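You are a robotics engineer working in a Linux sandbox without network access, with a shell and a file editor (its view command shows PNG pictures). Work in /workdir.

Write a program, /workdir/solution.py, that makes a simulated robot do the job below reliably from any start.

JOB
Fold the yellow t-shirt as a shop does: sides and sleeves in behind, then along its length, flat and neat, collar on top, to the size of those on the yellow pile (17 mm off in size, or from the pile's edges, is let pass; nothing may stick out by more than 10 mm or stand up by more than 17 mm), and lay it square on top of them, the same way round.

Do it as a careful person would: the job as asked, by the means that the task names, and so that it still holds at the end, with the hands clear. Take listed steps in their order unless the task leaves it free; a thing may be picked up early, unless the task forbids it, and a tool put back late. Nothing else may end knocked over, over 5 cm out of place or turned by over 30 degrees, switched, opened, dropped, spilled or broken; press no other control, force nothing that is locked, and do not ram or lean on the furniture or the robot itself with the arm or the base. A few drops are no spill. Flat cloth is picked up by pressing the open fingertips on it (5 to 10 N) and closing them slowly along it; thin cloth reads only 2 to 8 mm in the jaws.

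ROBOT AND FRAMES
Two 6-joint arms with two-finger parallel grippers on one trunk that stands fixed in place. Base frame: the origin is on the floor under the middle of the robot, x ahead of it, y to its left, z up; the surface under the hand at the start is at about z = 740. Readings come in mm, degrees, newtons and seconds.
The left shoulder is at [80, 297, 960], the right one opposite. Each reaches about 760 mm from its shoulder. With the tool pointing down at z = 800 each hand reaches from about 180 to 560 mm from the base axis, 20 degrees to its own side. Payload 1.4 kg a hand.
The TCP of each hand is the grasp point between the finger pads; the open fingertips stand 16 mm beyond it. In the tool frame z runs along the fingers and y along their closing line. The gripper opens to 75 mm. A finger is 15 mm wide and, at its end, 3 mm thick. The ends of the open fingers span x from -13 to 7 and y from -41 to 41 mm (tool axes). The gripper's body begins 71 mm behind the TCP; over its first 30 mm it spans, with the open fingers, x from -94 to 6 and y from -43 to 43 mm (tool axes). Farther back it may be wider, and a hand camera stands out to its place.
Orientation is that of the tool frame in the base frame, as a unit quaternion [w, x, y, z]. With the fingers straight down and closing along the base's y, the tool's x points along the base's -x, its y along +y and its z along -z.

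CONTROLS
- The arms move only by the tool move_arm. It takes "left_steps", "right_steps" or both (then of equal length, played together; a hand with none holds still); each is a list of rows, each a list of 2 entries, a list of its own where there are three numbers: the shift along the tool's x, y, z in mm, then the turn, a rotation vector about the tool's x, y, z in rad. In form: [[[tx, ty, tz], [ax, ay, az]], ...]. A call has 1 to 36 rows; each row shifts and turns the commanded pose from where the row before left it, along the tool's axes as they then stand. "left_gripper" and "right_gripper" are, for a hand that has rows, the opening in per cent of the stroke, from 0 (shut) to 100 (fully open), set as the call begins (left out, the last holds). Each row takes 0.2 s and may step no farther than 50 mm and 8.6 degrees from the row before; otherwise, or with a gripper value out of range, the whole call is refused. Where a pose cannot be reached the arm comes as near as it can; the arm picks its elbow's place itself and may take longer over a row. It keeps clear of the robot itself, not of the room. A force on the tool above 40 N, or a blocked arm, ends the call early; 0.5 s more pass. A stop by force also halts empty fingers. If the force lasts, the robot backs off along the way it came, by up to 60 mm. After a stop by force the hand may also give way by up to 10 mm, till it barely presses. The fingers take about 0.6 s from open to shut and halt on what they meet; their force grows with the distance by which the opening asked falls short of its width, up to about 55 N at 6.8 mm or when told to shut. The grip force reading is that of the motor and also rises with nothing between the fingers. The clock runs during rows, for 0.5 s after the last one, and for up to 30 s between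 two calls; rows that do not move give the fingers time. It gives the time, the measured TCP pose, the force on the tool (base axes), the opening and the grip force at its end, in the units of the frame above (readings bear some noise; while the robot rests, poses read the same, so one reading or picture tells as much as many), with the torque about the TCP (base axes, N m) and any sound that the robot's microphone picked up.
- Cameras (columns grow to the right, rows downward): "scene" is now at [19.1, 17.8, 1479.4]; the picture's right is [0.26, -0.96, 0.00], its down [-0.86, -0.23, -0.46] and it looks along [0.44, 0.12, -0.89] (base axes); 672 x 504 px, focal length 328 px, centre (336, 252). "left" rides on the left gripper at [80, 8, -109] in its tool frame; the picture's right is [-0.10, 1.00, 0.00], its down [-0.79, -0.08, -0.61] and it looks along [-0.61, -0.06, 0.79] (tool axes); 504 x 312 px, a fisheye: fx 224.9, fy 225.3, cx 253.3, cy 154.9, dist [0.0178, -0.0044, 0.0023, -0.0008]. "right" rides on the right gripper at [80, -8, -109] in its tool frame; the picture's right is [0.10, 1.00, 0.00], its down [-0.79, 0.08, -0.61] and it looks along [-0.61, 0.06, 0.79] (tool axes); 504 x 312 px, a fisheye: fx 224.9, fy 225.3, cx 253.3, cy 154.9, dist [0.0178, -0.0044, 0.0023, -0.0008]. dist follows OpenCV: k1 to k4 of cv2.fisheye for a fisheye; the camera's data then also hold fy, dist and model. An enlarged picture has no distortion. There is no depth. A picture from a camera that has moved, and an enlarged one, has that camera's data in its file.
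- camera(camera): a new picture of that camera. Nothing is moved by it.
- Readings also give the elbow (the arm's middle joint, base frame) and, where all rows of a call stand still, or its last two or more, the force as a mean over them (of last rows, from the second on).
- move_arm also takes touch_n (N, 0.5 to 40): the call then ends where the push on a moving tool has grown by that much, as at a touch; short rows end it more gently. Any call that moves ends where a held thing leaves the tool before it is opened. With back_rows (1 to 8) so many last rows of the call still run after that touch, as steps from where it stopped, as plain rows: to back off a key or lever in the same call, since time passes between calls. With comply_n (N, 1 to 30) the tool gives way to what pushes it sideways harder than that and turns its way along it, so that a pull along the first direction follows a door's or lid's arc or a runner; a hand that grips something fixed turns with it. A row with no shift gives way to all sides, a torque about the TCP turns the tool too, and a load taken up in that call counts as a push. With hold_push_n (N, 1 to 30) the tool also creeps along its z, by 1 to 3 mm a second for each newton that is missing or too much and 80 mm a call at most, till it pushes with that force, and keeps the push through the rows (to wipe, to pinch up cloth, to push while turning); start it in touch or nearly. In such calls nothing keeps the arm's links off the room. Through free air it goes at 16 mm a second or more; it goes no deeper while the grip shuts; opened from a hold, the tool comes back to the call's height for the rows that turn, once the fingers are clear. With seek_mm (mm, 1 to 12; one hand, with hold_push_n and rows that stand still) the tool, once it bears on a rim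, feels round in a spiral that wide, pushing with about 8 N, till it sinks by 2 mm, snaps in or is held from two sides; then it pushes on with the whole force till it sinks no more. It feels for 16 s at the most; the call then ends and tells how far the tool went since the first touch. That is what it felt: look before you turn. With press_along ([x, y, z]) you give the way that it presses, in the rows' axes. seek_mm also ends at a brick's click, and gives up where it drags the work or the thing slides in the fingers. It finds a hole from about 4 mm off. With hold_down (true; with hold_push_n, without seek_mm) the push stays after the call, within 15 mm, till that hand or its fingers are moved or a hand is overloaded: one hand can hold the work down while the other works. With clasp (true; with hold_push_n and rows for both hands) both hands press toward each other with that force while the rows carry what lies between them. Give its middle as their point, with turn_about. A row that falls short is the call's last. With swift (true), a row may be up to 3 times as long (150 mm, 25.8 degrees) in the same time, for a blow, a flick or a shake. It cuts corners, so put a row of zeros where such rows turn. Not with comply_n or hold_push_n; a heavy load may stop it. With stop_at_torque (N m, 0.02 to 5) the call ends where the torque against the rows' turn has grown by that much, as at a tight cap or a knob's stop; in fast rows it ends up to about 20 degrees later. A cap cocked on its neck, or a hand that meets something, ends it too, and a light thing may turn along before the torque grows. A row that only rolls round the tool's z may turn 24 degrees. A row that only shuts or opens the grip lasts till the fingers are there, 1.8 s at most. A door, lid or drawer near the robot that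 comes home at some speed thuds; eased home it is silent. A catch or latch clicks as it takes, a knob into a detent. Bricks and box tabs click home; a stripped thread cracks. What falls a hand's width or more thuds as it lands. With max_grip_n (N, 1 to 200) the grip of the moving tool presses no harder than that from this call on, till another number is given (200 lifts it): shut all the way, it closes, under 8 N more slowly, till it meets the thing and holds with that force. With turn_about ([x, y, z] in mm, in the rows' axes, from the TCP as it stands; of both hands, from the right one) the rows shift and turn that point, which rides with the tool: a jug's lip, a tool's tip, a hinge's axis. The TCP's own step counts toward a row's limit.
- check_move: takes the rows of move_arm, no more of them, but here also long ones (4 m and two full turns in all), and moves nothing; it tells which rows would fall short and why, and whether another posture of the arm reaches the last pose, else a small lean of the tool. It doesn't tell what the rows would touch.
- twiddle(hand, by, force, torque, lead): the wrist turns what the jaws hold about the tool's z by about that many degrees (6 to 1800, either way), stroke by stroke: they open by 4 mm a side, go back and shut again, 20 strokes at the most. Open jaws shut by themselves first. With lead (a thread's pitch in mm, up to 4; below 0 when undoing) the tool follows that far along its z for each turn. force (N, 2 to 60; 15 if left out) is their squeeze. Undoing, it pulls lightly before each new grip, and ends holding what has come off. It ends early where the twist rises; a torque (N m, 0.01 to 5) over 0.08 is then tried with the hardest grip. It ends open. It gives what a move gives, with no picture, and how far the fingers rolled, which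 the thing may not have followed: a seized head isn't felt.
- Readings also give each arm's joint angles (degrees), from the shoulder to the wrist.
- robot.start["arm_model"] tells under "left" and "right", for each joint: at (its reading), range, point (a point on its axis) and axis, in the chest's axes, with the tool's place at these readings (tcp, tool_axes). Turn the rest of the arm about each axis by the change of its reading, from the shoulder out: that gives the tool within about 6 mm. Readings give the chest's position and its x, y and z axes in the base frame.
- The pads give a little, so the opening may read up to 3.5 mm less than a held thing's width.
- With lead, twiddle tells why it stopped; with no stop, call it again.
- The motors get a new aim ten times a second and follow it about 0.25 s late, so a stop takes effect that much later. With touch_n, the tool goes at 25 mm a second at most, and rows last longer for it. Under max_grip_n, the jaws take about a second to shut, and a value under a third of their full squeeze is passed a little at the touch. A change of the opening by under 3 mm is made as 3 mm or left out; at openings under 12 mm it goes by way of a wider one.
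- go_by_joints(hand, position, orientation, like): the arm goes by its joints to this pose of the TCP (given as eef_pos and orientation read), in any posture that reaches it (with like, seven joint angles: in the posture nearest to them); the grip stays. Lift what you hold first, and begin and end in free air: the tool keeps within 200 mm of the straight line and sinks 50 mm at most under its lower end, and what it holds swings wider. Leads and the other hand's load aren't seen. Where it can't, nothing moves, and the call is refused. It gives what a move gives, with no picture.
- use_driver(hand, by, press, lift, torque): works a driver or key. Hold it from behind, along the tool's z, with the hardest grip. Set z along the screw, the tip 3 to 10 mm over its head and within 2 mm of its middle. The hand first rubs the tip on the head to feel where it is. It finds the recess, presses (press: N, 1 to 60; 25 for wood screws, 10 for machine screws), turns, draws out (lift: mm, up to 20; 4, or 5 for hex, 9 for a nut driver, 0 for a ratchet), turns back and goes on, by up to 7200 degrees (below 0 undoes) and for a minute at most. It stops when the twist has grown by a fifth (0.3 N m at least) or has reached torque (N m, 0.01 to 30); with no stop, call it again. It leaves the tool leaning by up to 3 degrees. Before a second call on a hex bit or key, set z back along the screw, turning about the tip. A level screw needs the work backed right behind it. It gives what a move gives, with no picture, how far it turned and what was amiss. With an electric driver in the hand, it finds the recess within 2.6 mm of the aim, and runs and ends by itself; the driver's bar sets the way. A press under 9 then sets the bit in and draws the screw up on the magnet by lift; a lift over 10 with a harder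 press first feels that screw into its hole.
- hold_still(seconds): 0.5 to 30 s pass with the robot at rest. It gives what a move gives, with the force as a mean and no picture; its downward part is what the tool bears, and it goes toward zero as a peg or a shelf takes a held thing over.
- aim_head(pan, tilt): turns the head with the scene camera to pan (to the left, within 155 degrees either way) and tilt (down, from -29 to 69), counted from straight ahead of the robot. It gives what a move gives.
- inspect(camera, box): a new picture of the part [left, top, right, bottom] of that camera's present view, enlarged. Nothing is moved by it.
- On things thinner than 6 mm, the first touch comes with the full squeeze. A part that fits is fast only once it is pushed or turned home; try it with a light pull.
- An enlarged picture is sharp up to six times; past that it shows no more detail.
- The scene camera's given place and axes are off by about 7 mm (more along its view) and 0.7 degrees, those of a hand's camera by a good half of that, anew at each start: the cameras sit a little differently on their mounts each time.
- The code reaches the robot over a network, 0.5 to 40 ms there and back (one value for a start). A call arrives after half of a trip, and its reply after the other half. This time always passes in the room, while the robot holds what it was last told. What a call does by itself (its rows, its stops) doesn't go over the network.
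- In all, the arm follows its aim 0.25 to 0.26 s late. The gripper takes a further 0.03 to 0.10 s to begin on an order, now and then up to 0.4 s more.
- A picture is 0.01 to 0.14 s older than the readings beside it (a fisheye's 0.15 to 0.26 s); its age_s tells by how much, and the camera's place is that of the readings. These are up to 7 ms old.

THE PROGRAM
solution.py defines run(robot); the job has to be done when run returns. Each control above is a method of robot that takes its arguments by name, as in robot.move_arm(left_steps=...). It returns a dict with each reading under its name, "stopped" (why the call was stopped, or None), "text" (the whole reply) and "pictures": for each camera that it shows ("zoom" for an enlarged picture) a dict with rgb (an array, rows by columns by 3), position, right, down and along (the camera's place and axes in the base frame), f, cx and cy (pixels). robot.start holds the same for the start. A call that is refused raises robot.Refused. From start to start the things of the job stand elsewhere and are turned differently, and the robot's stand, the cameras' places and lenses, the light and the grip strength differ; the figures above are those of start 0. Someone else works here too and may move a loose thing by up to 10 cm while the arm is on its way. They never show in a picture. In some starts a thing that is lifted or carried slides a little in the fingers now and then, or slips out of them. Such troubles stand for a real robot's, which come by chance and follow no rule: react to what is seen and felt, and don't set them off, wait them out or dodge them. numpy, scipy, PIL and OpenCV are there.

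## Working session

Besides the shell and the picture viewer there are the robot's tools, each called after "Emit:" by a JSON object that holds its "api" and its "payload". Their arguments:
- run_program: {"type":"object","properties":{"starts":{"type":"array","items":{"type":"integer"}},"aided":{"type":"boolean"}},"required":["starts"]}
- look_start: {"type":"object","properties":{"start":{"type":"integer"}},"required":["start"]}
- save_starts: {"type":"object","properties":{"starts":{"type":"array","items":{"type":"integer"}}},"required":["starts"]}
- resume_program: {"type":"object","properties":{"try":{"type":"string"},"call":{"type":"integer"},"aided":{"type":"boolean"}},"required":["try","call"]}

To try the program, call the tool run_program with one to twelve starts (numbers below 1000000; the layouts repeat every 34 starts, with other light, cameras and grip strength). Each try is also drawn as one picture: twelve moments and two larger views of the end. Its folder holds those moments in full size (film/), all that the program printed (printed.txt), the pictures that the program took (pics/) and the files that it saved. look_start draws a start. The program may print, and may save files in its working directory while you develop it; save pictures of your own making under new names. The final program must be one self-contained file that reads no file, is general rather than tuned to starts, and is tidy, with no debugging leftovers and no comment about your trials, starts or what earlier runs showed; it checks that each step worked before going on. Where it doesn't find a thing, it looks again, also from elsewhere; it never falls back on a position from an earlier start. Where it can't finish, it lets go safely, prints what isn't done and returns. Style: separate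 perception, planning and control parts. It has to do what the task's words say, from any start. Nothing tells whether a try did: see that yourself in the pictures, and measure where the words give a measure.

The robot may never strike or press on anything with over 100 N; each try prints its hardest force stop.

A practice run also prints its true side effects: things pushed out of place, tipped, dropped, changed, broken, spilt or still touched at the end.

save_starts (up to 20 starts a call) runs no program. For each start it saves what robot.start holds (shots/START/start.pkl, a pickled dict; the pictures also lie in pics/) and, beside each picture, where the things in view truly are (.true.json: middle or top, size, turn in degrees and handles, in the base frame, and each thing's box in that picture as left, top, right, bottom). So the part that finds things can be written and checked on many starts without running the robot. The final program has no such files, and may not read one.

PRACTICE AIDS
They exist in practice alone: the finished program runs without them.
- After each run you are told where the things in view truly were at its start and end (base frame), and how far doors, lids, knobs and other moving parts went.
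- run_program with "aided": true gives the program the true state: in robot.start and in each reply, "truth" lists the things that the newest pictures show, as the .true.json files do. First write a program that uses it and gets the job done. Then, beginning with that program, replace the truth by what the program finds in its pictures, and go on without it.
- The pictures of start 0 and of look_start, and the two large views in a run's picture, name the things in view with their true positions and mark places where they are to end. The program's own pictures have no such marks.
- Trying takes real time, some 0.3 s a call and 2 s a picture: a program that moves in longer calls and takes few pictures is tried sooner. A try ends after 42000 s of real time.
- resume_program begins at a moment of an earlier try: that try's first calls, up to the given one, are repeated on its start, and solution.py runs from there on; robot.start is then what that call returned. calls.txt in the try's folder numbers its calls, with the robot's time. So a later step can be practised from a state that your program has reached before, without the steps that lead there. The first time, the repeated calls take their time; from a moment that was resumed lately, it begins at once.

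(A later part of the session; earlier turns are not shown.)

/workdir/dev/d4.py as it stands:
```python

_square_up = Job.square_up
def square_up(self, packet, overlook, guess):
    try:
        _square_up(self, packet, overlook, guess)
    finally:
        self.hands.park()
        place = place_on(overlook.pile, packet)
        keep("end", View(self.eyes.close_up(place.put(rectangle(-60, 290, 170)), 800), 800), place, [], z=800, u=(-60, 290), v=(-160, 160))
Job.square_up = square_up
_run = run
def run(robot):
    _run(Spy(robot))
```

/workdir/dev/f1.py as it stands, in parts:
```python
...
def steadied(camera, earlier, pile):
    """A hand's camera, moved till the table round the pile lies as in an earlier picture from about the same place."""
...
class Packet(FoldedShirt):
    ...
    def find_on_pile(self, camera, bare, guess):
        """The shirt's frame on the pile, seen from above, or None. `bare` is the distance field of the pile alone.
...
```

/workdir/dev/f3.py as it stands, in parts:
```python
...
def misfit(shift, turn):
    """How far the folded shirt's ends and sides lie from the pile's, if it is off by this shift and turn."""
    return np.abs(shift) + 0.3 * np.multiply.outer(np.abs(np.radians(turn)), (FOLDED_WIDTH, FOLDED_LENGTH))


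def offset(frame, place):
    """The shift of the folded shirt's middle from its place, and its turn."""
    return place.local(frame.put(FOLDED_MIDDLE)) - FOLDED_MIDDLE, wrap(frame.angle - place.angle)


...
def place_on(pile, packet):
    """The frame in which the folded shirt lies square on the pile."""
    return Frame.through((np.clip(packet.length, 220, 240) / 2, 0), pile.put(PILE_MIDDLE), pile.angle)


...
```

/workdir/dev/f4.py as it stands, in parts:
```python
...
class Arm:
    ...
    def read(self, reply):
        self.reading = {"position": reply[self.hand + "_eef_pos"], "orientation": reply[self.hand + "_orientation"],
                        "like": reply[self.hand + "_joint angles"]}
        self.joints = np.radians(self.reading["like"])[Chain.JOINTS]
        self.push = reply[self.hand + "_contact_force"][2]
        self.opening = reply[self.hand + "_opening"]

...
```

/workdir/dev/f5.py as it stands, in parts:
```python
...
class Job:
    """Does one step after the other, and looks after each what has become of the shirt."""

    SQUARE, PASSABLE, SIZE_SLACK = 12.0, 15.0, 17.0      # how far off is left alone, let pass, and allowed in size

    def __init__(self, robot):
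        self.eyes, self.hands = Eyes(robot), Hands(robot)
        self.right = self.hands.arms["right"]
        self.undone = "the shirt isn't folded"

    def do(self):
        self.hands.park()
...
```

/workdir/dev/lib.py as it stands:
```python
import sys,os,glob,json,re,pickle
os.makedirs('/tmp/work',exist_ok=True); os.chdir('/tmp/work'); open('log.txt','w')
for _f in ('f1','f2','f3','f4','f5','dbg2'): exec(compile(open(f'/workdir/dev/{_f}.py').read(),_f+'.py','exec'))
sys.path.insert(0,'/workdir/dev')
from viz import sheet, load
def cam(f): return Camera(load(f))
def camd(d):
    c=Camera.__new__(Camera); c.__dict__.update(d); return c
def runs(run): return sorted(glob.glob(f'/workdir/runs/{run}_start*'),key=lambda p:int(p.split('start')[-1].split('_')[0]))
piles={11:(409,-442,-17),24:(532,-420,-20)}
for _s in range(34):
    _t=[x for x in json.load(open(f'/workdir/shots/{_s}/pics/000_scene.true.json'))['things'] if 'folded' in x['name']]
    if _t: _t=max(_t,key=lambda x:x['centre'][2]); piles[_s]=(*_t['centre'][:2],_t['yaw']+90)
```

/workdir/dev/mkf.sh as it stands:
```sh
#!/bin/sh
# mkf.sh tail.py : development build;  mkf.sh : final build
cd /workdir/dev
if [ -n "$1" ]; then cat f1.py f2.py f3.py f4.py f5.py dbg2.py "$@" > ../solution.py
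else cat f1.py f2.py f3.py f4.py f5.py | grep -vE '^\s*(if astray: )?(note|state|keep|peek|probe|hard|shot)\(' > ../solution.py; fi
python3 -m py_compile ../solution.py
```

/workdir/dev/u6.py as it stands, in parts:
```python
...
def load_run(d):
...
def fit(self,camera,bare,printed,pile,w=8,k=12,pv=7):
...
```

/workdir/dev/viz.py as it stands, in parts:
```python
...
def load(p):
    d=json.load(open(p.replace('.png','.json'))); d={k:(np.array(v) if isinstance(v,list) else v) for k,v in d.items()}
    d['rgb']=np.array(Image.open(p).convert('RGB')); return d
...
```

```bash
cd /workdir/dev; cat > u8.py <<'EOF'
exec(open('/workdir/dev/u6.py').read().split("def fit(")[0])
for d in sum([runs(r) for r in sys.argv[1:]],[]):
    if d[-4:] in ('1170','1200','1413'): continue
    b=pickle.load(open(sorted(glob.glob(d+'/bare*.pkl'))[-1],'rb')); B=camd(b['camera'])
    for s in load_run(d):
        C=steadied(s['camera'],B,s['pile'])
        P=s['packet']; place=place_on(s['pile'],P); o=''
        for c in s['camera'],C:
            f=P.find_on_pile(c,s['bare'],s['guess']); o+=f" | {offset(f,place)[0].round()} {offset(f,place)[1]:.0f} m {misfit(*offset(f,place)).max():.0f}"
        print(f"{s['name']} true {s['c'].round()} cv {s['cv']:3.0f} a {s['ang']:3.0f} ",o)
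EOF
python3 u8.py 032; sh mkf.sh d4.py; cat fake2.py | head -30; timeout 500 python3 fake2.py 25 | tail -5
```

```text
18371 true [-3.  8.] cv   3 a  -0   | [ 7. -1.] -1 m 7 | [7. 3.] 0 m 8
18731 true [-12.   8.] cv   3 a  -3   | [-0.  7.] 1 m 8 | [ 0. 10.] 2 m 12
19081 true [-3.  6.] cv  -1 a  -3   | [8. 0.] 5 m 13 | [9. 4.] 5 m 14
19082 true [-4.  2.] cv  -7 a  -6   | [5. 5.] 1 m 7 | [6. 6.] 2 m 8
19441 true [-8.  2.] cv   0 a  -4   | [ 3. -4.] -1 m 6 | [ 1. -0.] -1 m 1
19801 true [-13.   6.] cv   5 a  -1   | [-5. -2.] 5 m 10 | [-5. -1.] 6 m 11
19802 true [-15.  13.] cv  10 a  -3   | [-8.  8.] -1 m 9 | [-8.  4.] -1 m 9
20171 true [-11.  15.] cv   2 a  -5   | [0. 8.] -1 m 9 | [-0. 10.] -0 m 11
20531 true [-16.   9.] cv   5 a  -3   | [-5.  8.] -1 m 9 | [-6. 11.] -1 m 12
20891 true [-5. -3.] cv  -2 a   0   | [-0.  3.] 7 m 11 | [6. 3.] 7 m 13
20892 true [ -1. -11.] cv  -4 a   0   | [ 39. -37.] 5 m 43 | [  7. -13.] 1 m 14
20893 true [-34.  24.] cv  14 a  -2   | [-27.  19.] -5 m 32 | [-25.  17.] -5 m 30
20894 true [-25.  13.] cv   1 a  -7   | [ 1. -9.] -6 m 16 | [-7. -1.] -6 m 12
21261 true [-3. 17.] cv  13 a  -1   | [-2. 17.] 2 m 19 | [ 2. 23.] 1 m 25
21262 true [0. 4.] cv  -1 a  -3   | [4. 0.] 1 m 5 | [7. 4.] 1 m 8
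21631 true [-8. 10.] cv  13 a   2   | [4. 4.] 2 m 6 | [2. 4.] 2 m 7
21981 true [-5. 12.] cv   8 a  -7   | [ 8. 12.] -1 m 14 | [ 8. 15.] -1 m 16
21982 true [-14.   2.] cv  -4 a  -7   | [-6.  1.] -4 m 10 | [-5.  4.] -3 m 8
22331 true [-7.  5.] cv  -1 a  -3   | [2. 2.] 3 m 5 | [2. 5.] 3 m 9
"""dry run: perfect arms, drawn pictures, cloth that does what the plan expects"""
import sys,os,pickle,json,numpy as np
os.environ["FAKE"]="1"
os.makedirs('/tmp/fake_start'+sys.argv[1],exist_ok=True); os.chdir('/tmp/fake_start'+sys.argv[1]); open('log.txt','w')
exec(compile(open('/workdir/solution.py').read(),'/workdir/solution.py','exec'))
sys.path.insert(0,'/workdir/dev')
from viz import load
s=int(sys.argv[1])%34
T=json.load(open(f'/workdir/shots/{s}/pics/000_scene.true.json'))['things']
P={11:(409,-442,-17),24:(532,-420,-20)}.get(s)
if P is None:
    t=max([x for x in T if 'folded' in x['name']],key=lambda x:x['centre'][2]); P=(*t['centre'][:2],t['yaw']+90)
class W:
    pile=Frame.through((114.5,0),np.array(P[:2]),P[2])
    c=np.array(T[0]['own_corners'])[:,:2]; hem=(c[0]+c[1])/2
    frame=Frame(hem,bearing(np.array(T[0]['neck'][:2])-hem)); stage=OPEN; up=False
_al=np.r_[direction(-10)*np.cos(np.radians(60)),-np.sin(np.radians(60))]; _ri=np.r_[direction(-100),0]
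HEAD=dict(rgb=np.zeros((504,672,3),np.uint8),position=np.array([22.,5,1480]),right=_ri,down=np.cross(_al,_ri),along=_al,f=328.,cx=336.,cy=252.)
def draw(p):
    c=Camera(p); h,w=p['rgb'].shape[:2]; px=np.stack(np.meshgrid(np.arange(w),np.arange(h)),-1).reshape(-1,2); rays=c.local_rays(px)
    im=np.full((h*w,3),(150,140,130),np.uint8); Y=(225,190,50)
    def put(poly,z,col):
        m=cv2.GaussianBlur(GRID.fill(poly).astype(np.float32),(0,0),1); im[GRID.sample(m,c.hit(rays,z))>.5]=col
    for z in (745,758,768): put(W.pile.put(PILE_OUTLINE),z,Y)
    z=W.stage.z+(42 if W.up else 0); put(W.frame.put(W.stage.outline),z,Y)
    if W.stage is PACKET:
        for a in ((40,60,40),(80,90,30),(110,140,15)): put(W.frame.put(rectangle(*a)),z+8,(120,130,60))
    return dict(p,rgb=im.reshape(h,w,3))
class R:
    class Refused(Exception): pass
start 25 t 188.3 calls 107 cpu 32/workdir/solution.py:1466: RuntimeWarning: invalid value encountered in divide
  keeps = (lead * way > 0) & (np.abs(np.abs(lead) / band - 1.1) < 0.5) & (len(postures) <= 4)
```

```bash
cd /workdir/dev; python3 ends.py 032
```

```text
== 032_start1837
   table top 39 mid 14 end 233 width 181
   table top 39 mid 13 end 229 width 195
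   top 35 mid 12 c [-3.  8.] corners (-97,-87,10) (103,-92,5) (89,97,21) (-100,94,9) neck [113.   5.] 1 | survey [6, 1, -1] slab [0. 0.] 0
== 032_start1873
   table top 40 mid 13 end 226 width 189
   table top 44 mid 13 end 222 width 201
   top 33 mid 10 c [-12.   8.] corners (-109,-90,8) (101,-100,-2) (95,96,18) (-110,106,10) neck [112. -25.] 1 | survey [0, 9, 1] slab [0. 0.] 0
== 032_start1908
   table top 43 mid 14 end 228 width 190
   table top 48 mid 14 end 227 width 206
   top 34 mid 11 c [-3.  6.] corners (-102,-86,16) (110,-97,-2) (107,83,10) (-106,98,10) neck [119.   0.] -1 | survey [8, 2, 5] slab [0. 0.] 0
   top 31 mid 11 c [-4.  2.] corners (-104,-87,14) (100,-110,-5) (110,72,8) (-106,97,12) neck [117. -14.] 0 | survey [5, 7, 1] slab [0. 0.] 0
== 032_start1944
   table top 71 mid 16 end 225 width 183
   top 36 mid 12 c [-8.  2.] corners (-113,-83,7) (103,-99,-7) (102,86,17) (-105,97,9) neck [117.  -9.] -2 | survey [4, -3, -2] slab [0. 0.] 0
== 032_start1980
   table top 60 mid 15 end 232 width 192
   table top 59 mid 14 end 236 width 201
   top 37 mid 11 c [-13.   6.] corners (-110,-84,22) (92,-94,3) (94,101,23) (-114,96,8) neck [106.  -5.] 1 | survey [-5, 0, 5] slab [0. 0.] 0
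   top 36 mid 10 c [-15.  13.] corners (-115,-72,24) (85,-95,-2) (93,107,16) (-113,102,10) neck [104.  -2.] 1 | survey [-9, 10, -1] slab [0. 0.] 0
== 032_start2017
   table top 42 mid 14 end 234 width 190
   table top 42 mid 14 end 230 width 200
   table top 42 mid 13 end 231 width 196
   top 41 mid 12 c [-10.  16.] corners (-103,-78,16) (98,-96,1) (107,82,22) (-107,103,5) neck [110.  10.] 1 | survey [0, 10, -1] slab [-1. -0.] 0
== 032_start2053
   table top 51 mid 14 end 249 width 179
   table top 41 mid 13 end 248 width 192
   top 32 mid 11 c [-16.   9.] corners (-122,-79,11) (94,-92,-2) (108,90,19) (-115,100,14) neck [105.  31.] 1 | survey [-1, 10, -1] slab [0. 0.] 0
== 032_start2089
   table top 60 mid 16 end 232 width 196
   table top 46 mid 14 end 230 width 204
   top 40 mid 12 c [-5. -2.] corners (-107,-89,23) (83,-109,-13) (76,106,-3) (-92,88,17) neck [110. -23.] 1 | survey [0, 5, 7] slab [-0. -1.] 0
   top 38 mid 10 c [ -1. -11.] corners (-107,-93,18) (95,-113,-21) (76,105,-2) (-87,87,12) neck [113. -53.] 1 | survey [39, -35, 5] slab [0. 0.] 0
   top 42 mid 11 c [-34.  25.] corners (-126,-73,21) (68,-83,7) (69,106,26) (-125,109,2) neck [81. 13.] 1 | survey [-27, 21, -5] slab [-0. -1.] 0
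   top 39 mid 10 c [-25.  13.] corners (-120,-79,18) (85,-108,1) (81,87,24) (-122,105,0) neck [94. -9.] 1 | survey [2, -7, -5] slab [0. 0.] 0
== 032_start2126
   table top 65 mid 15 end 209 width 186
   table top 64 mid 15 end 212 width 187
   top 35 mid 11 c [-3. 17.] corners (-105,-78,10) (112,-80,6) (113,101,8) (-97,110,2) neck [120.  23.] -7 | survey [-5, 19, 2] slab [0. 0.] 0
   top 38 mid 12 c [0. 3.] corners (-100,-91,9) (103,-101,-2) (119,84,10) (-93,100,13) neck [120.   2.] -10 | survey [0, 2, 1] slab [0. 1.] 1
== 032_start2163
   table top 40 mid 14 end 230 width 188
   table top 42 mid 14 end 223 width 191
   top 37 mid 12 c [-3. 19.] corners (-97,-77,1) (120,-64,4) (84,128,10) (-98,105,14) neck [114.  23.] 0 | survey [4, 6, 2] slab [ -6. -10.] -3
== 032_start2198
   table top 40 mid 14 end 226 width 189
   table top 39 mid 14 end 226 width 201
   top 36 mid 12 c [-5. 12.] corners (-114,-69,5) (98,-96,-2) (118,85,19) (-91,111,10) neck [116. -14.] 1 | survey [8, 14, -1] slab [0. 0.] 0
   top 41 mid 12 c [-14.   2.] corners (-118,-84,6) (81,-108,-10) (109,73,14) (-97,102,14) neck [106. -29.] 1 | survey [-6, 3, -4] slab [0. 0.] 0
== 032_start2233
   table top 43 mid 13 end 234 width 194
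   table top 41 mid 13 end 233 width 204
   top 36 mid 11 c [-7.  5.] corners (-108,-85,18) (99,-105,0) (98,92,18) (-112,95,12) neck [114.  -7.] 1 | survey [2, 4, 3] slab [0. 0.] 0
```

```bash
cd /workdir/dev; sed -i 's/SQUARE, PASSABLE, SIZE_SLACK = 12.0, 15.0, 17.0/SQUARE, PASSABLE, SIZE_SLACK = 13.5, 17.0, 17.0/' f5.py; sh mkf.sh d4.py
```

```text
(no output)
```

Emit:
{"api": "run_program", "payload": {"starts": [2244,2246,2259,2264,2265,2268,2269,2273,2274,2275,2276,2277], "aided": true}}

```text
start 2244: the program ran to its end; ended at 212 s after 148 calls; force stops 0; side effects: none; picture: runs/033_start2244/film.png
truly, at the start (base frame, mm): yellow t-shirt middle [487.0, 161.0, 742.0], its own corners (two of the hem, then the upper outer ends) [[270.0, 345.0, 742.0], [243.0, 13.0, 742.0], [581.0, -100.0, 743.0], [621.0, 403.0, 743.0]], the middle of its top edge [689.0, 145.0, 742.0], 100% lying open; folded yellow t-shirt middle [367.0, -370.0, 771.0], turned -70.0 degrees; folded yellow t-shirt middle [375.0, -361.0, 750.0], turned -72.0 degrees
truly, at the end (base frame, mm): yellow t-shirt middle [354.0, -372.0, 793.0], its own corners (two of the hem, then the upper outer ends) [[423.0, -311.0, 791.0], [433.0, -385.0, 788.0], [381.0, -316.0, 802.0], [356.0, -385.0, 786.0]], the middle of its top edge [474.0, -344.0, 783.0], 29% lying open; folded yellow t-shirt middle [367.0, -370.0, 771.0], turned -70.0 degrees; folded yellow t-shirt middle [375.0, -361.0, 750.0], turned -72.0 degrees

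start 2246: the program ran to its end; ended at 243 s after 172 calls; force stops 0; side effects: none; picture: runs/033_start2246/film.png
truly, at the start (base frame, mm): yellow t-shirt middle [530.0, 106.0, 742.0], its own corners (two of the hem, then the upper outer ends) [[266.0, 215.0, 742.0], [343.0, -109.0, 742.0], [700.0, -113.0, 743.0], [584.0, 378.0, 743.0]], the middle of its top edge [727.0, 153.0, 742.0], 100% lying open; folded yellow t-shirt middle [404.0, -302.0, 771.0], turned -103.0 degrees; folded yellow t-shirt middle [414.0, -303.0, 750.0], turned -106.0 degrees
truly, at the end (base frame, mm): yellow t-shirt middle [390.0, -294.0, 794.0], its own corners (two of the hem, then the upper outer ends) [[469.0, -272.0, 789.0], [445.0, -355.0, 788.0], [447.0, -264.0, 799.0], [423.0, -309.0, 786.0]], the middle of its top edge [510.0, -328.0, 783.0], 30% lying open

start 2259: the program ran to its end; ended at 229 s after 164 calls; force stops 0; side effects: none; picture: runs/033_start2259/film.png
truly, at the start (base frame, mm): yellow t-shirt middle [451.0, 64.0, 742.0], its own corners (two of the hem, then the upper outer ends) [[234.0, 249.0, 742.0], [207.0, -83.0, 742.0], [545.0, -196.0, 742.0], [586.0, 307.0, 743.0]], the middle of its top edge [653.0, 48.0, 742.0], 100% lying open
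truly, at the end (base frame, mm): yellow t-shirt middle [354.0, -463.0, 793.0], its own corners (two of the hem, then the upper outer ends) [[423.0, -419.0, 791.0], [423.0, -487.0, 789.0], [398.0, -407.0, 793.0], [378.0, -455.0, 788.0]], the middle of its top edge [478.0, -425.0, 776.0], 31% lying open; folded yellow t-shirt middle [363.0, -465.0, 771.0], turned -72.0 degrees; folded yellow t-shirt middle [372.0, -454.0, 750.0], turned -74.0 degrees

start 2264: the program ran to its end; ended at 225 s after 164 calls; force stops 0; side effects: none; picture: runs/033_start2264/film.png
truly, at the start (base frame, mm): yellow t-shirt middle [522.0, 41.0, 742.0], its own corners (two of the hem, then the upper outer ends) [[256.0, 145.0, 742.0], [339.0, -178.0, 742.0], [695.0, -176.0, 743.0], [571.0, 313.0, 743.0]], the middle of its top edge [719.0, 91.0, 742.0], 100% lying open; folded yellow t-shirt middle [526.0, -349.0, 771.0], turned -106.0 degrees; folded yellow t-shirt middle [536.0, -349.0, 750.0], turned -109.0 degrees
truly, at the end (base frame, mm): yellow t-shirt middle [517.0, -341.0, 793.0], its own corners (two of the hem, then the upper outer ends) [[587.0, -291.0, 783.0], [566.0, -404.0, 791.0], [565.0, -306.0, 798.0], [554.0, -357.0, 787.0]], the middle of its top edge [622.0, -379.0, 783.0], 28% lying open

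start 2265: the program ran to its end; ended at 236 s after 173 calls; force stops 0; side effects: none; picture: runs/033_start2265/film.png
truly, at the start (base frame, mm): yellow t-shirt middle [478.0, -16.0, 742.0], its own corners (two of the hem, then the upper outer ends) [[252.0, 158.0, 742.0], [241.0, -175.0, 742.0], [585.0, -272.0, 743.0], [601.0, 232.0, 743.0]], the middle of its top edge [681.0, -23.0, 742.0], 100% lying open; folded yellow t-shirt middle [310.0, -425.0, 771.0], turned -110.0 degrees; folded yellow t-shirt middle [319.0, -422.0, 750.0], turned -113.0 degrees
truly, at the end (base frame, mm): yellow t-shirt middle [304.0, -410.0, 795.0], its own corners (two of the hem, then the upper outer ends) [[400.0, -422.0, 791.0], [381.0, -457.0, 791.0], [352.0, -376.0, 810.0], [322.0, -364.0, 790.0]], the middle of its top edge [403.0, -453.0, 788.0], 26% lying open; folded yellow t-shirt middle [310.0, -425.0, 771.0], turned -110.0 degrees; folded yellow t-shirt middle [319.0, -422.0, 750.0], turned -113.0 degrees

start 2268: the program ran to its end; ended at 212 s after 158 calls; force stops 0; side effects: none; picture: runs/033_start2268/film.png
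truly, at the start (base frame, mm): yellow t-shirt middle [518.0, 116.0, 742.0], its own corners (two of the hem, then the upper outer ends) [[264.0, 245.0, 742.0], [314.0, -84.0, 742.0], [670.0, -116.0, 743.0], [593.0, 383.0, 743.0]], the middle of its top edge [719.0, 147.0, 742.0], 100% lying open; folded yellow t-shirt middle [535.0, -418.0, 771.0], turned -115.0 degrees; folded yellow t-shirt middle [544.0, -414.0, 750.0], turned -118.0 degrees
truly, at the end (base frame, mm): yellow t-shirt middle [533.0, -412.0, 794.0], its own corners (two of the hem, then the upper outer ends) [[605.0, -409.0, 791.0], [581.0, -476.0, 789.0], [592.0, -382.0, 801.0], [562.0, -451.0, 788.0]], the middle of its top edge [642.0, -453.0, 784.0], 29% lying open

start 2269: the program ran to its end; ended at 224 s after 166 calls; force stops 0; side effects: none; picture: runs/033_start2269/film.png
truly, at the start (base frame, mm): yellow t-shirt middle [446.0, -9.0, 742.0], its own corners (two of the hem, then the upper outer ends) [[224.0, 169.0, 742.0], [206.0, -163.0, 742.0], [547.0, -267.0, 743.0], [574.0, 237.0, 743.0]], the middle of its top edge [649.0, -20.0, 742.0], 100% lying open; folded yellow t-shirt middle [354.0, -352.0, 771.0], turned -104.0 degrees; folded yellow t-shirt middle [364.0, -353.0, 750.0], turned -106.0 degrees
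truly, at the end (base frame, mm): yellow t-shirt middle [343.0, -349.0, 795.0], its own corners (two of the hem, then the upper outer ends) [[436.0, -340.0, 791.0], [422.0, -382.0, 796.0], [391.0, -299.0, 808.0], [366.0, -293.0, 798.0]], the middle of its top edge [445.0, -395.0, 786.0], 27% lying open; folded yellow t-shirt middle [354.0, -352.0, 771.0], turned -104.0 degrees; folded yellow t-shirt middle [364.0, -353.0, 750.0], turned -106.0 degrees

start 2273: the program ran to its end; ended at 231 s after 171 calls; force stops 0; side effects: none; picture: runs/033_start2273/film.png
truly, at the start (base frame, mm): yellow t-shirt middle [451.0, 69.0, 742.0], its own corners (two of the hem, then the upper outer ends) [[236.0, 256.0, 742.0], [205.0, -76.0, 742.0], [542.0, -193.0, 743.0], [589.0, 309.0, 743.0]], the middle of its top edge [653.0, 50.0, 742.0], 100% lying open; folded yellow t-shirt middle [337.0, -453.0, 771.0], turned -91.0 degrees; folded yellow t-shirt middle [347.0, -451.0, 750.0], turned -94.0 degrees
truly, at the end (base frame, mm): yellow t-shirt middle [326.0, -449.0, 793.0], its own corners (two of the hem, then the upper outer ends) [[430.0, -399.0, 793.0], [422.0, -491.0, 790.0], [369.0, -398.0, 799.0], [315.0, -445.0, 789.0]], the middle of its top edge [433.0, -451.0, 787.0], 27% lying open; folded yellow t-shirt middle [336.0, -454.0, 771.0], turned -92.0 degrees; folded yellow t-shirt middle [347.0, -451.0, 750.0], turned -94.0 degrees

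start 2274: the program ran to its end; ended at 230 s after 168 calls; force stops 0; side effects: none; picture: runs/033_start2274/film.png
truly, at the start (base frame, mm): yellow t-shirt middle [510.0, 132.0, 742.0], its own corners (two of the hem, then the upper outer ends) [[265.0, 277.0, 742.0], [294.0, -54.0, 742.0], [646.0, -110.0, 743.0], [602.0, 393.0, 743.0]], the middle of its top edge [712.0, 149.0, 742.0], 100% lying open; folded yellow t-shirt middle [484.0, -344.0, 771.0], turned -110.0 degrees; folded yellow t-shirt middle [493.0, -341.0, 750.0], turned -113.0 degrees
truly, at the end (base frame, mm): yellow t-shirt middle [484.0, -341.0, 795.0], its own corners (two of the hem, then the upper outer ends) [[562.0, -349.0, 791.0], [542.0, -406.0, 788.0], [529.0, -310.0, 809.0], [522.0, -306.0, 791.0]], the middle of its top edge [584.0, -386.0, 783.0], 28% lying open

start 2275: the program ran to its end; ended at 259 s after 186 calls; force stops 0; side effects: none; picture: runs/033_start2275/film.png
truly, at the start (base frame, mm): yellow t-shirt middle [469.0, 13.0, 742.0], its own corners (two of the hem, then the upper outer ends) [[221.0, 153.0, 742.0], [257.0, -178.0, 742.0], [611.0, -226.0, 743.0], [555.0, 276.0, 743.0]], the middle of its top edge [671.0, 35.0, 742.0], 100% lying open; folded yellow t-shirt middle [364.0, -473.0, 771.0], turned -64.0 degrees; folded yellow t-shirt middle [371.0, -467.0, 750.0], turned -67.0 degrees
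truly, at the end (base frame, mm): yellow t-shirt middle [352.0, -477.0, 794.0], its own corners (two of the hem, then the upper outer ends) [[401.0, -399.0, 791.0], [423.0, -475.0, 789.0], [381.0, -412.0, 800.0], [352.0, -459.0, 786.0]], the middle of its top edge [450.0, -416.0, 783.0], 28% lying open; folded yellow t-shirt middle [364.0, -473.0, 771.0], turned -64.0 degrees; folded yellow t-shirt middle [371.0, -467.0, 750.0], turned -67.0 degrees

start 2276: the program ran to its end; ended at 229 s after 158 calls; force stops 0; side effects: none; picture: runs/033_start2276/film.png
truly, at the start (base frame, mm): yellow t-shirt middle [504.0, 61.0, 742.0], its own corners (two of the hem, then the upper outer ends) [[228.0, 133.0, 742.0], [348.0, -177.0, 742.0], [702.0, -133.0, 743.0], [520.0, 338.0, 743.0]], the middle of its top edge [693.0, 135.0, 742.0], 100% lying open; folded yellow t-shirt middle [452.0, -307.0, 771.0], turned -102.0 degrees; folded yellow t-shirt middle [462.0, -308.0, 750.0], turned -104.0 degrees
truly, at the end (base frame, mm): yellow t-shirt middle [442.0, -312.0, 796.0], its own corners (two of the hem, then the upper outer ends) [[529.0, -281.0, 794.0], [500.0, -359.0, 793.0], [485.0, -289.0, 799.0], [507.0, -294.0, 798.0]], the middle of its top edge [537.0, -354.0, 783.0], 28% lying open

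start 2277: the program ran to its end; ended at 217 s after 159 calls; force stops 0; side effects: none; picture: runs/033_start2277/film.png
truly, at the start (base frame, mm): yellow t-shirt middle [438.0, -26.0, 742.0], its own corners (two of the hem, then the upper outer ends) [[201.0, 133.0, 742.0], [213.0, -200.0, 742.0], [562.0, -274.0, 743.0], [544.0, 230.0, 743.0]], the middle of its top edge [641.0, -19.0, 742.0], 100% lying open; folded yellow t-shirt middle [321.0, -425.0, 771.0], turned -114.0 degrees; folded yellow t-shirt middle [330.0, -420.0, 750.0], turned -116.0 degrees
truly, at the end (base frame, mm): yellow t-shirt middle [315.0, -418.0, 793.0], its own corners (two of the hem, then the upper outer ends) [[420.0, -404.0, 790.0], [361.0, -471.0, 788.0], [389.0, -399.0, 801.0], [336.0, -417.0, 786.0]], the middle of its top edge [424.0, -472.0, 783.0], 30% lying open; folded yellow t-shirt middle [321.0, -425.0, 771.0], turned -114.0 degrees; folded yellow t-shirt middle [330.0, -420.0, 750.0], turned -116.0 degrees
```

```bash
cd /workdir/dev; python3 ends.py 033; for d in ../runs/033_*; do echo "== $d: $(cat $d/printed.txt | head -5)"; grep -E "MISSED|STOP|SHORT|ASTRAY|NUDGE|PLAN|steadied" $d/log.txt | cut -c1-200; done
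```

```text
== 033_start2244
   table top 45 mid 14 end 228 width 188
   top 37 mid 11 c [-13.   3.] corners (-111,-87,6) (96,-100,4) (106,74,21) (-106,96,12) neck [109. -12.] 1 | survey [3, 1, -4] slab [0. 0.] 0
== 033_start2246
   table top 53 mid 14 end 236 width 188
   table top 47 mid 13 end 234 width 194
   top 35 mid 11 c [-8. 13.] corners (-112,-85,10) (99,-93,3) (103,106,16) (-100,109,12) neck [117.   2.] 0 | survey [6, 9, -5] slab [0. 0.] 0
   top 42 mid 12 c [-15.   5.] corners (-111,-96,10) (96,-99,3) (92,100,18) (-112,93,21) neck [109.  -1.] 1 | survey [-4, 1, -3] slab [0. 0.] 0
== 033_start2259
   table top 47 mid 14 end 244 width 192
   table top 46 mid 13 end 241 width 197
   top 42 mid 11 c [-8.  5.] corners (-110,-84,15) (111,-95,-2) (86,111,-1) (-97,90,18) neck [122.   3.] -6 | survey [3, 0, 1] slab [-0. -1.] 0
== 033_start2264
   table top 48 mid 13 end 239 width 191
   table top 43 mid 12 end 236 width 191
   top 49 mid 11 c [-27.  36.] corners (-121,-44,-1) (90,-71,1) (74,114,7) (-125,126,8) neck [83. 19.] 1 | survey [1, -6, 6] slab [ 20. -29.] 5
== 033_start2265
   table top 41 mid 15 end 223 width 177
   table top 48 mid 15 end 221 width 191
   top 42 mid 13 c [-11.  12.] corners (-102,-81,22) (82,-87,8) (92,99,5) (-103,99,6) neck [97.  5.] 6 | survey [-1, 1, 0] slab [0. 0.] 0
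== 033_start2268
   table top 41 mid 12 end 238 width 180
   table top 37 mid 12 end 234 width 183
   top 43 mid 12 c [-5.  7.] corners (-99,-80,3) (114,-83,-3) (87,107,13) (-105,99,17) neck [111.  14.] 2 | survey [7, 3, 1] slab [ 1. -3.] 1
== 033_start2269
   table top 55 mid 16 end 215 width 172
   table top 44 mid 15 end 219 width 174
   top 39 mid 13 c [-11.   0.] corners (-103,-92,13) (89,-96,4) (78,95,5) (-106,85,20) neck [ 99. -20.] 4 | survey [0, -3, 0] slab [0. 0.] 0
== 033_start2273
   table top 43 mid 14 end 223 width 188
   table top 45 mid 14 end 219 width 199
   top 42 mid 11 c [-10.   5.] corners (-109,-87,13) (93,-91,14) (90,103,0) (-104,91,11) neck [97.  6.] 5 | survey [3, 4, 3] slab [-1. -1.] -1
== 033_start2274
   table top 53 mid 15 end 220 width 177
   table top 48 mid 14 end 223 width 179
   top 41 mid 13 c [-1.  3.] corners (-96,-90,9) (112,-88,16) (101,93,9) (-101,91,18) neck [108.  -5.] 1 | survey [7, 4, -3] slab [0. 0.] 0
== 033_start2275
   table top 45 mid 14 end 233 width 188
   table top 44 mid 14 end 237 width 195
   top 39 mid 13 c [-10.  -9.] corners (-109,-100,21) (97,-106,-2) (98,69,29) (-101,80,16) neck [109. -10.] 1 | survey [2, -16, 2] slab [0. 0.] 0
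   top 39 mid 12 c [-12.  -3.] corners (-114,-94,21) (98,-99,2) (92,81,27) (-105,86,27) neck [103.  -0.] 1 | survey [-1, -12, -3] slab [0. 0.] 0
   top 41 mid 12 c [-13.   2.] corners (-111,-93,22) (100,-90,-2) (85,90,32) (-109,87,24) neck [102.  14.] 1 | survey [-1, -5, 1] slab [0. 0.] 0
== 033_start2276
   table top 47 mid 15 end 224 width 193
   table top 46 mid 15 end 216 width 196
   top 46 mid 14 c [-9. -7.] corners (-112,-91,4) (95,-118,9) (83,86,33) (-94,96,26) neck [ 92. -30.] 1 | survey [-4, -1, -4] slab [0. 0.] 1
== 033_start2277
   table top 44 mid 13 end 228 width 188
   table top 39 mid 13 end 231 width 190
   top 29 mid 11 c [-8.  4.] corners (-120,-81,9) (105,-99,0) (108,85,11) (-97,101,13) neck [113.  -1.] 1 | survey [2, 3, 1] slab [0. 0.] 0
== ../runs/033_start2244: 
  ASTRAY [('left', array([ 6.4, -4.2, 28.4]))]
  MISSED ['left']
PLAN Tow  to [ 355.9 -378.6] 20
  steadied [0.5 0.3 0.1] [ 0.1 -0.1  0.4] n 3796
== ../runs/033_start2246: 
PLAN Slide {'corner': 1, 'at': 132.8, 'cost': 3.4, 'miss': 0.7, 'slip': array([ -1.6, -10.4, -19.5, -26.7, -30.7, -30.2]), 'bows': array([-105.,  -70.]), 'over': 0.0} to [606.2 -84.4] 32
  ASTRAY [('right', array([ -9.2,  -3.6, -15.7]))]
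PLAN Tow  to [ 399.8 -305.4] -13
  steadied [2.4 1.3 0.7] [ 0.5  0.  -0.1] n 3796
NUDGE side -1 at [ 50.  -83.1] by (array([ -5.4, -16.1]), 4.289002102709247)
  steadied [2.3 1.4 0.1] [ 0.4 -0.2 -0.1] n 3796
== ../runs/033_start2259: 
  MISSED ['right']
PLAN Slide {'corner': 1, 'at': 86.9, 'cost': 0.3, 'miss': -0.8, 'slip': array([-23.7, -18.3, -12.7,  -8.9,  -6.4,  -3.4]), 'bows': array([-15.,   0.]), 'over': 0.0} to [ 494.  -190.8] 43
PLAN Tow  to [ 357.5 -480.3] 18
  SHORT [('right', "row 1 (row 1: the arm can't take that pose from this posture; short by 0.0 mm and 5.0 degrees)")]
  steadied [ 1.9  0.1 -1.5] [ 0.7 -0.8  0.5] n 3582
== ../runs/033_start2264: 
  ASTRAY [('right', array([-12.1,  -7.5, -26.4]))]
  ASTRAY [('left', array([ 1.7, -8.5, 17.2]))]
  ASTRAY [('left', array([15.2,  6.4,  8.8]))]
PLAN Slide {'corner': -1, 'at': 154.6, 'cost': 4.8, 'miss': -0.2, 'slip': array([ 2.5,  9.6, 13.3, 12.6, 10.6,  7.9]), 'bows': array([15.,  0.]), 'over': 0.0} to [430.4 -82. ] -21
PLAN Tow  to [ 532.5 -344.5] -16
  steadied [-0.6  0.2 -1.3] [ 0.3  0.1 -0.1] n 3743
== ../runs/033_start2265: 
  MISSED ['left']
  MISSED ['left']
PLAN Slide {'corner': 1, 'at': 128.1, 'cost': 0.3, 'miss': -0.8, 'slip': array([-23.7, -18.3, -12.7,  -8.9,  -6.4,  -3.4]), 'bows': array([-15.,   0.]), 'over': 0.0} to [ 583.5 -294. ] 5
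PLAN Tow  to [ 297.5 -436.1] -20
  steadied [-0.5  0.7  0.9] [0.3 0.  0.7] n 3955
== ../runs/033_start2268: 
PLAN Slide {'corner': -1, 'at': 160.0, 'cost': 5.4, 'miss': -0.2, 'slip': array([ 2.5,  9.6, 13.3, 12.6, 10.6,  7.9]), 'bows': array([15.,  0.]), 'over': 0.0} to [ 482.6 -145.5] -31
PLAN Tow  to [ 540.9 -421.4] -26
  steadied [ 1.4 -0.   0.4] [ 0.2  0.  -0.2] n 3479
== ../runs/033_start2269: 
  ASTRAY [('left', array([-13.7,  -4.1, -12.3]))]
  MISSED ['left']
PLAN Slide {'corner': 1, 'at': 138.6, 'cost': 0.3, 'miss': -0.8, 'slip': array([-23.7, -18.3, -12.7,  -8.9,  -6.4,  -3.4]), 'bows': array([-15.,   0.]), 'over': 0.0} to [ 607.8 -170.1] 10
PLAN Tow  to [ 337.  -340.6] -15
  steadied [ 0.2  0.6 -1.1] [ 0.5 -0.1  0.1] n 3810
== ../runs/033_start2273: 
  ASTRAY [('left', array([ -8.2,  -2.6, -20.9]))]
  ASTRAY [('left', array([-1.8, -8.7, 21. ]))]
  ASTRAY [('left', array([-10. ,   7.4, -16.7]))]
  ASTRAY [('left', array([-15.2,   3.3, -19.6]))]
PLAN Slide {'corner': 1, 'at': 112.6, 'cost': 0.3, 'miss': -0.8, 'slip': array([-23.7, -18.3, -12.7,  -8.9,  -6.4,  -3.4]), 'bows': array([-15.,   0.]), 'over': 0.0} to [ 551.9 -241.5] 23
PLAN Tow  to [ 327.2 -467.9] -2
  MISSED ['right']
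  steadied [0.4 0.5 0.2] [ 0.2 -0.3  0.8] n 3886
== ../runs/033_start2274: 
  ASTRAY [('right', array([ 9. ,  5.7, 27.7]))]
  ASTRAY [('right', array([ -4.7,  -3.1, -17.7]))]
PLAN Slide {'corner': -1, 'at': 160.0, 'cost': 4.5, 'miss': -0.5, 'slip': array([5.4, 7.5, 8.9, 7.8, 6.5, 5.6]), 'bows': array([0., 0.]), 'over': 0.0} to [439.1 -79.6] -31
PLAN Tow  to [ 510.9 -359.1] -21
  steadied [0.4 6.5 1.4] [-0.1 -0.  -0.4] n 3561
== ../runs/033_start2275: 
  MISSED ['left']
  ASTRAY [('left', array([ 7.1, -3.9, 19. ]))]
PLAN Slide {'corner': 1, 'at': 66.9, 'cost': 0.3, 'miss': -0.8, 'slip': array([-23.7, -18.3, -12.7,  -8.9,  -6.4,  -3.4]), 'bows': array([-15.,   0.]), 'over': 0.0} to [ 449.7 -203.6] 50
PLAN Tow  to [ 347.6 -508.4] 25
  steadied [ 0.1 -0.2 -0.4] [ 0.1 -0.1  0.5] n 3834
NUDGE side 1 at [90.  83.1] by (array([-3.1, 21.8]), -2.0357270860617405)
  steadied [ 1.2  0.1 -1.3] [-0.2 -0.4  0.4] n 3834
NUDGE side 1 at [145.   80.1] by (array([ 1.6, 15.9]), 2.6401033352522347)
  steadied [ 0.6  0.3 -0.7] [-0.2 -0.3  0.2] n 3834
== ../runs/033_start2276: 
PLAN Slide {'corner': -1, 'at': 160.0, 'cost': 5.3, 'miss': -0.4, 'slip': array([-0.2, -1.8, -2.4, -3.8, -5.4, -5.9]), 'bows': array([-30., -20.]), 'over': 0.0} to [364.5 -35.5] -42
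PLAN Tow  to [ 466.9 -318.4] -12
  steadied [-0.3  2.4  4.1] [0.3 0.3 0. ] n 3626
== ../runs/033_start2277: 
PLAN Slide {'corner': 1, 'at': 136.4, 'cost': 0.3, 'miss': -0.8, 'slip': array([-23.7, -18.3, -12.7,  -8.9,  -6.4,  -3.4]), 'bows': array([-15.,   0.]), 'over': 0.0} to [ 612.  -298.7] 2
  ASTRAY [('right', array([-11.4,  -0.4, -14.3]))]
PLAN Tow  to [ 317.  -425.6] -23
  steadied [-0.7 -0.2  0.5] [0.2 0.  0.8] n 3796
```

```bash
cd /workdir/dev; cat tops.py t55.py t52.py; python3 t55.py 033
```

```text
import sys,glob,os,numpy as np,cv2
from viz import sheet
from PIL import Image
# tops.py RUN names(comma) width [starts]
runs=sorted(glob.glob(f'/workdir/runs/{sys.argv[1]}_start*'),key=lambda p:int(p.split('start')[-1].split('_')[0]))
if len(sys.argv)>4: runs=[r for r in runs if r.split('start')[-1] in sys.argv[4].split(',')]
names=sys.argv[2].split(','); w=int(sys.argv[3]); ims=[]
runs=[r for r in runs if any(os.path.exists(f'{r}/top_{n}.png') for n in names)]
for r in runs:
    for n in names:
        f=f'{r}/top_{n}.png'
        i=np.array(Image.open(f).convert('RGB')) if os.path.exists(f) else np.zeros((560,560,3),np.uint8)
        i=cv2.resize(i,(w,int(w*i.shape[0]/i.shape[1])),interpolation=cv2.INTER_AREA); cv2.putText(i,r.split('start')[-1]+':'+n,(3,14),0,.5,(255,255,255),2); cv2.putText(i,r.split('start')[-1]+':'+n,(3,14),0,.5,(0,0,0),1); ims.append(i)
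cols=max(1,1700//w//len(names))*len(names)
sheet(ims,'/tmp/a.png',cols)
import sys,glob,numpy as np,cv2
from viz import sheet
from PIL import Image
ims=[]
for d in sorted(glob.glob(f'/workdir/runs/{sys.argv[1]}_start*')):
    for f in sorted(glob.glob(d+'/top_survey*.png')):
        im=np.array(Image.open(f).convert('RGB')); cv2.putText(im,d[-4:]+' '+f[-5],(5,20),0,.6,(255,255,255),2); ims.append(im)
sheet(ims,'/tmp/b.png',6)
import sys,glob,re,ast,numpy as np
np.set_printoptions(precision=0,suppress=True,linewidth=220)
def rot(a): a=np.radians(a); return np.array([[np.cos(a),np.sin(a)],[-np.sin(a),np.cos(a)]])
for d in sum([sorted(glob.glob(f'/workdir/runs/{r}_start*')) for r in sys.argv[1:]],[]):
    T=None; out=d.split('start')[-1]+' '; ph=0
    for l in open(d+'/log.txt'):
        m=re.match(r'\s+TRUTH top (\d+) centre (\[.*?\]) corners (\[\[.*?\]\]) neck (\[.*?\]|None) own (.*)',l)
        if m: T=[ast.literal_eval(x) for x in m.groups()]
        m=re.match(r'folded( on both sides)?: at \[\s*(\S+)\s+(\S+)\s*\] (\S+)',l)
        if m and ph<2:
            o=np.array([float(m.group(2)),float(m.group(3))]); a=float(m.group(4)); own=np.array(T[4],float)
            loc=np.c_[(own[:,:2]-o)@rot(a).T,own[:,2]-740]
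            out+=('S ' if m.group(1) else ' P ')+' '.join(f'({x:4.0f},{y:4.0f},{z:2.0f})' for x,y,z in loc[2:] )+f' top {T[0]-740}'
            if not m.group(1): out+=' hem '+' '.join(f'({x:4.0f},{y:4.0f},{z:2.0f})' for x,y,z in loc[:2])
            ph+=1
        if ph==1 and l.startswith('  edges'):
            own=np.array(T[4],float); n=np.array(T[3],float); loc=np.c_[(own[:,:2]-n[:2])@rot(-156).T,own[:,2]-n[2]]
            out+=' F '+' '.join(f'({x:4.0f},{y:4.0f},{z:4.0f})' for x,y,z in loc[2:])+' '+l.strip()[6:].split('share')[0].ljust(20)
    print(out)
```

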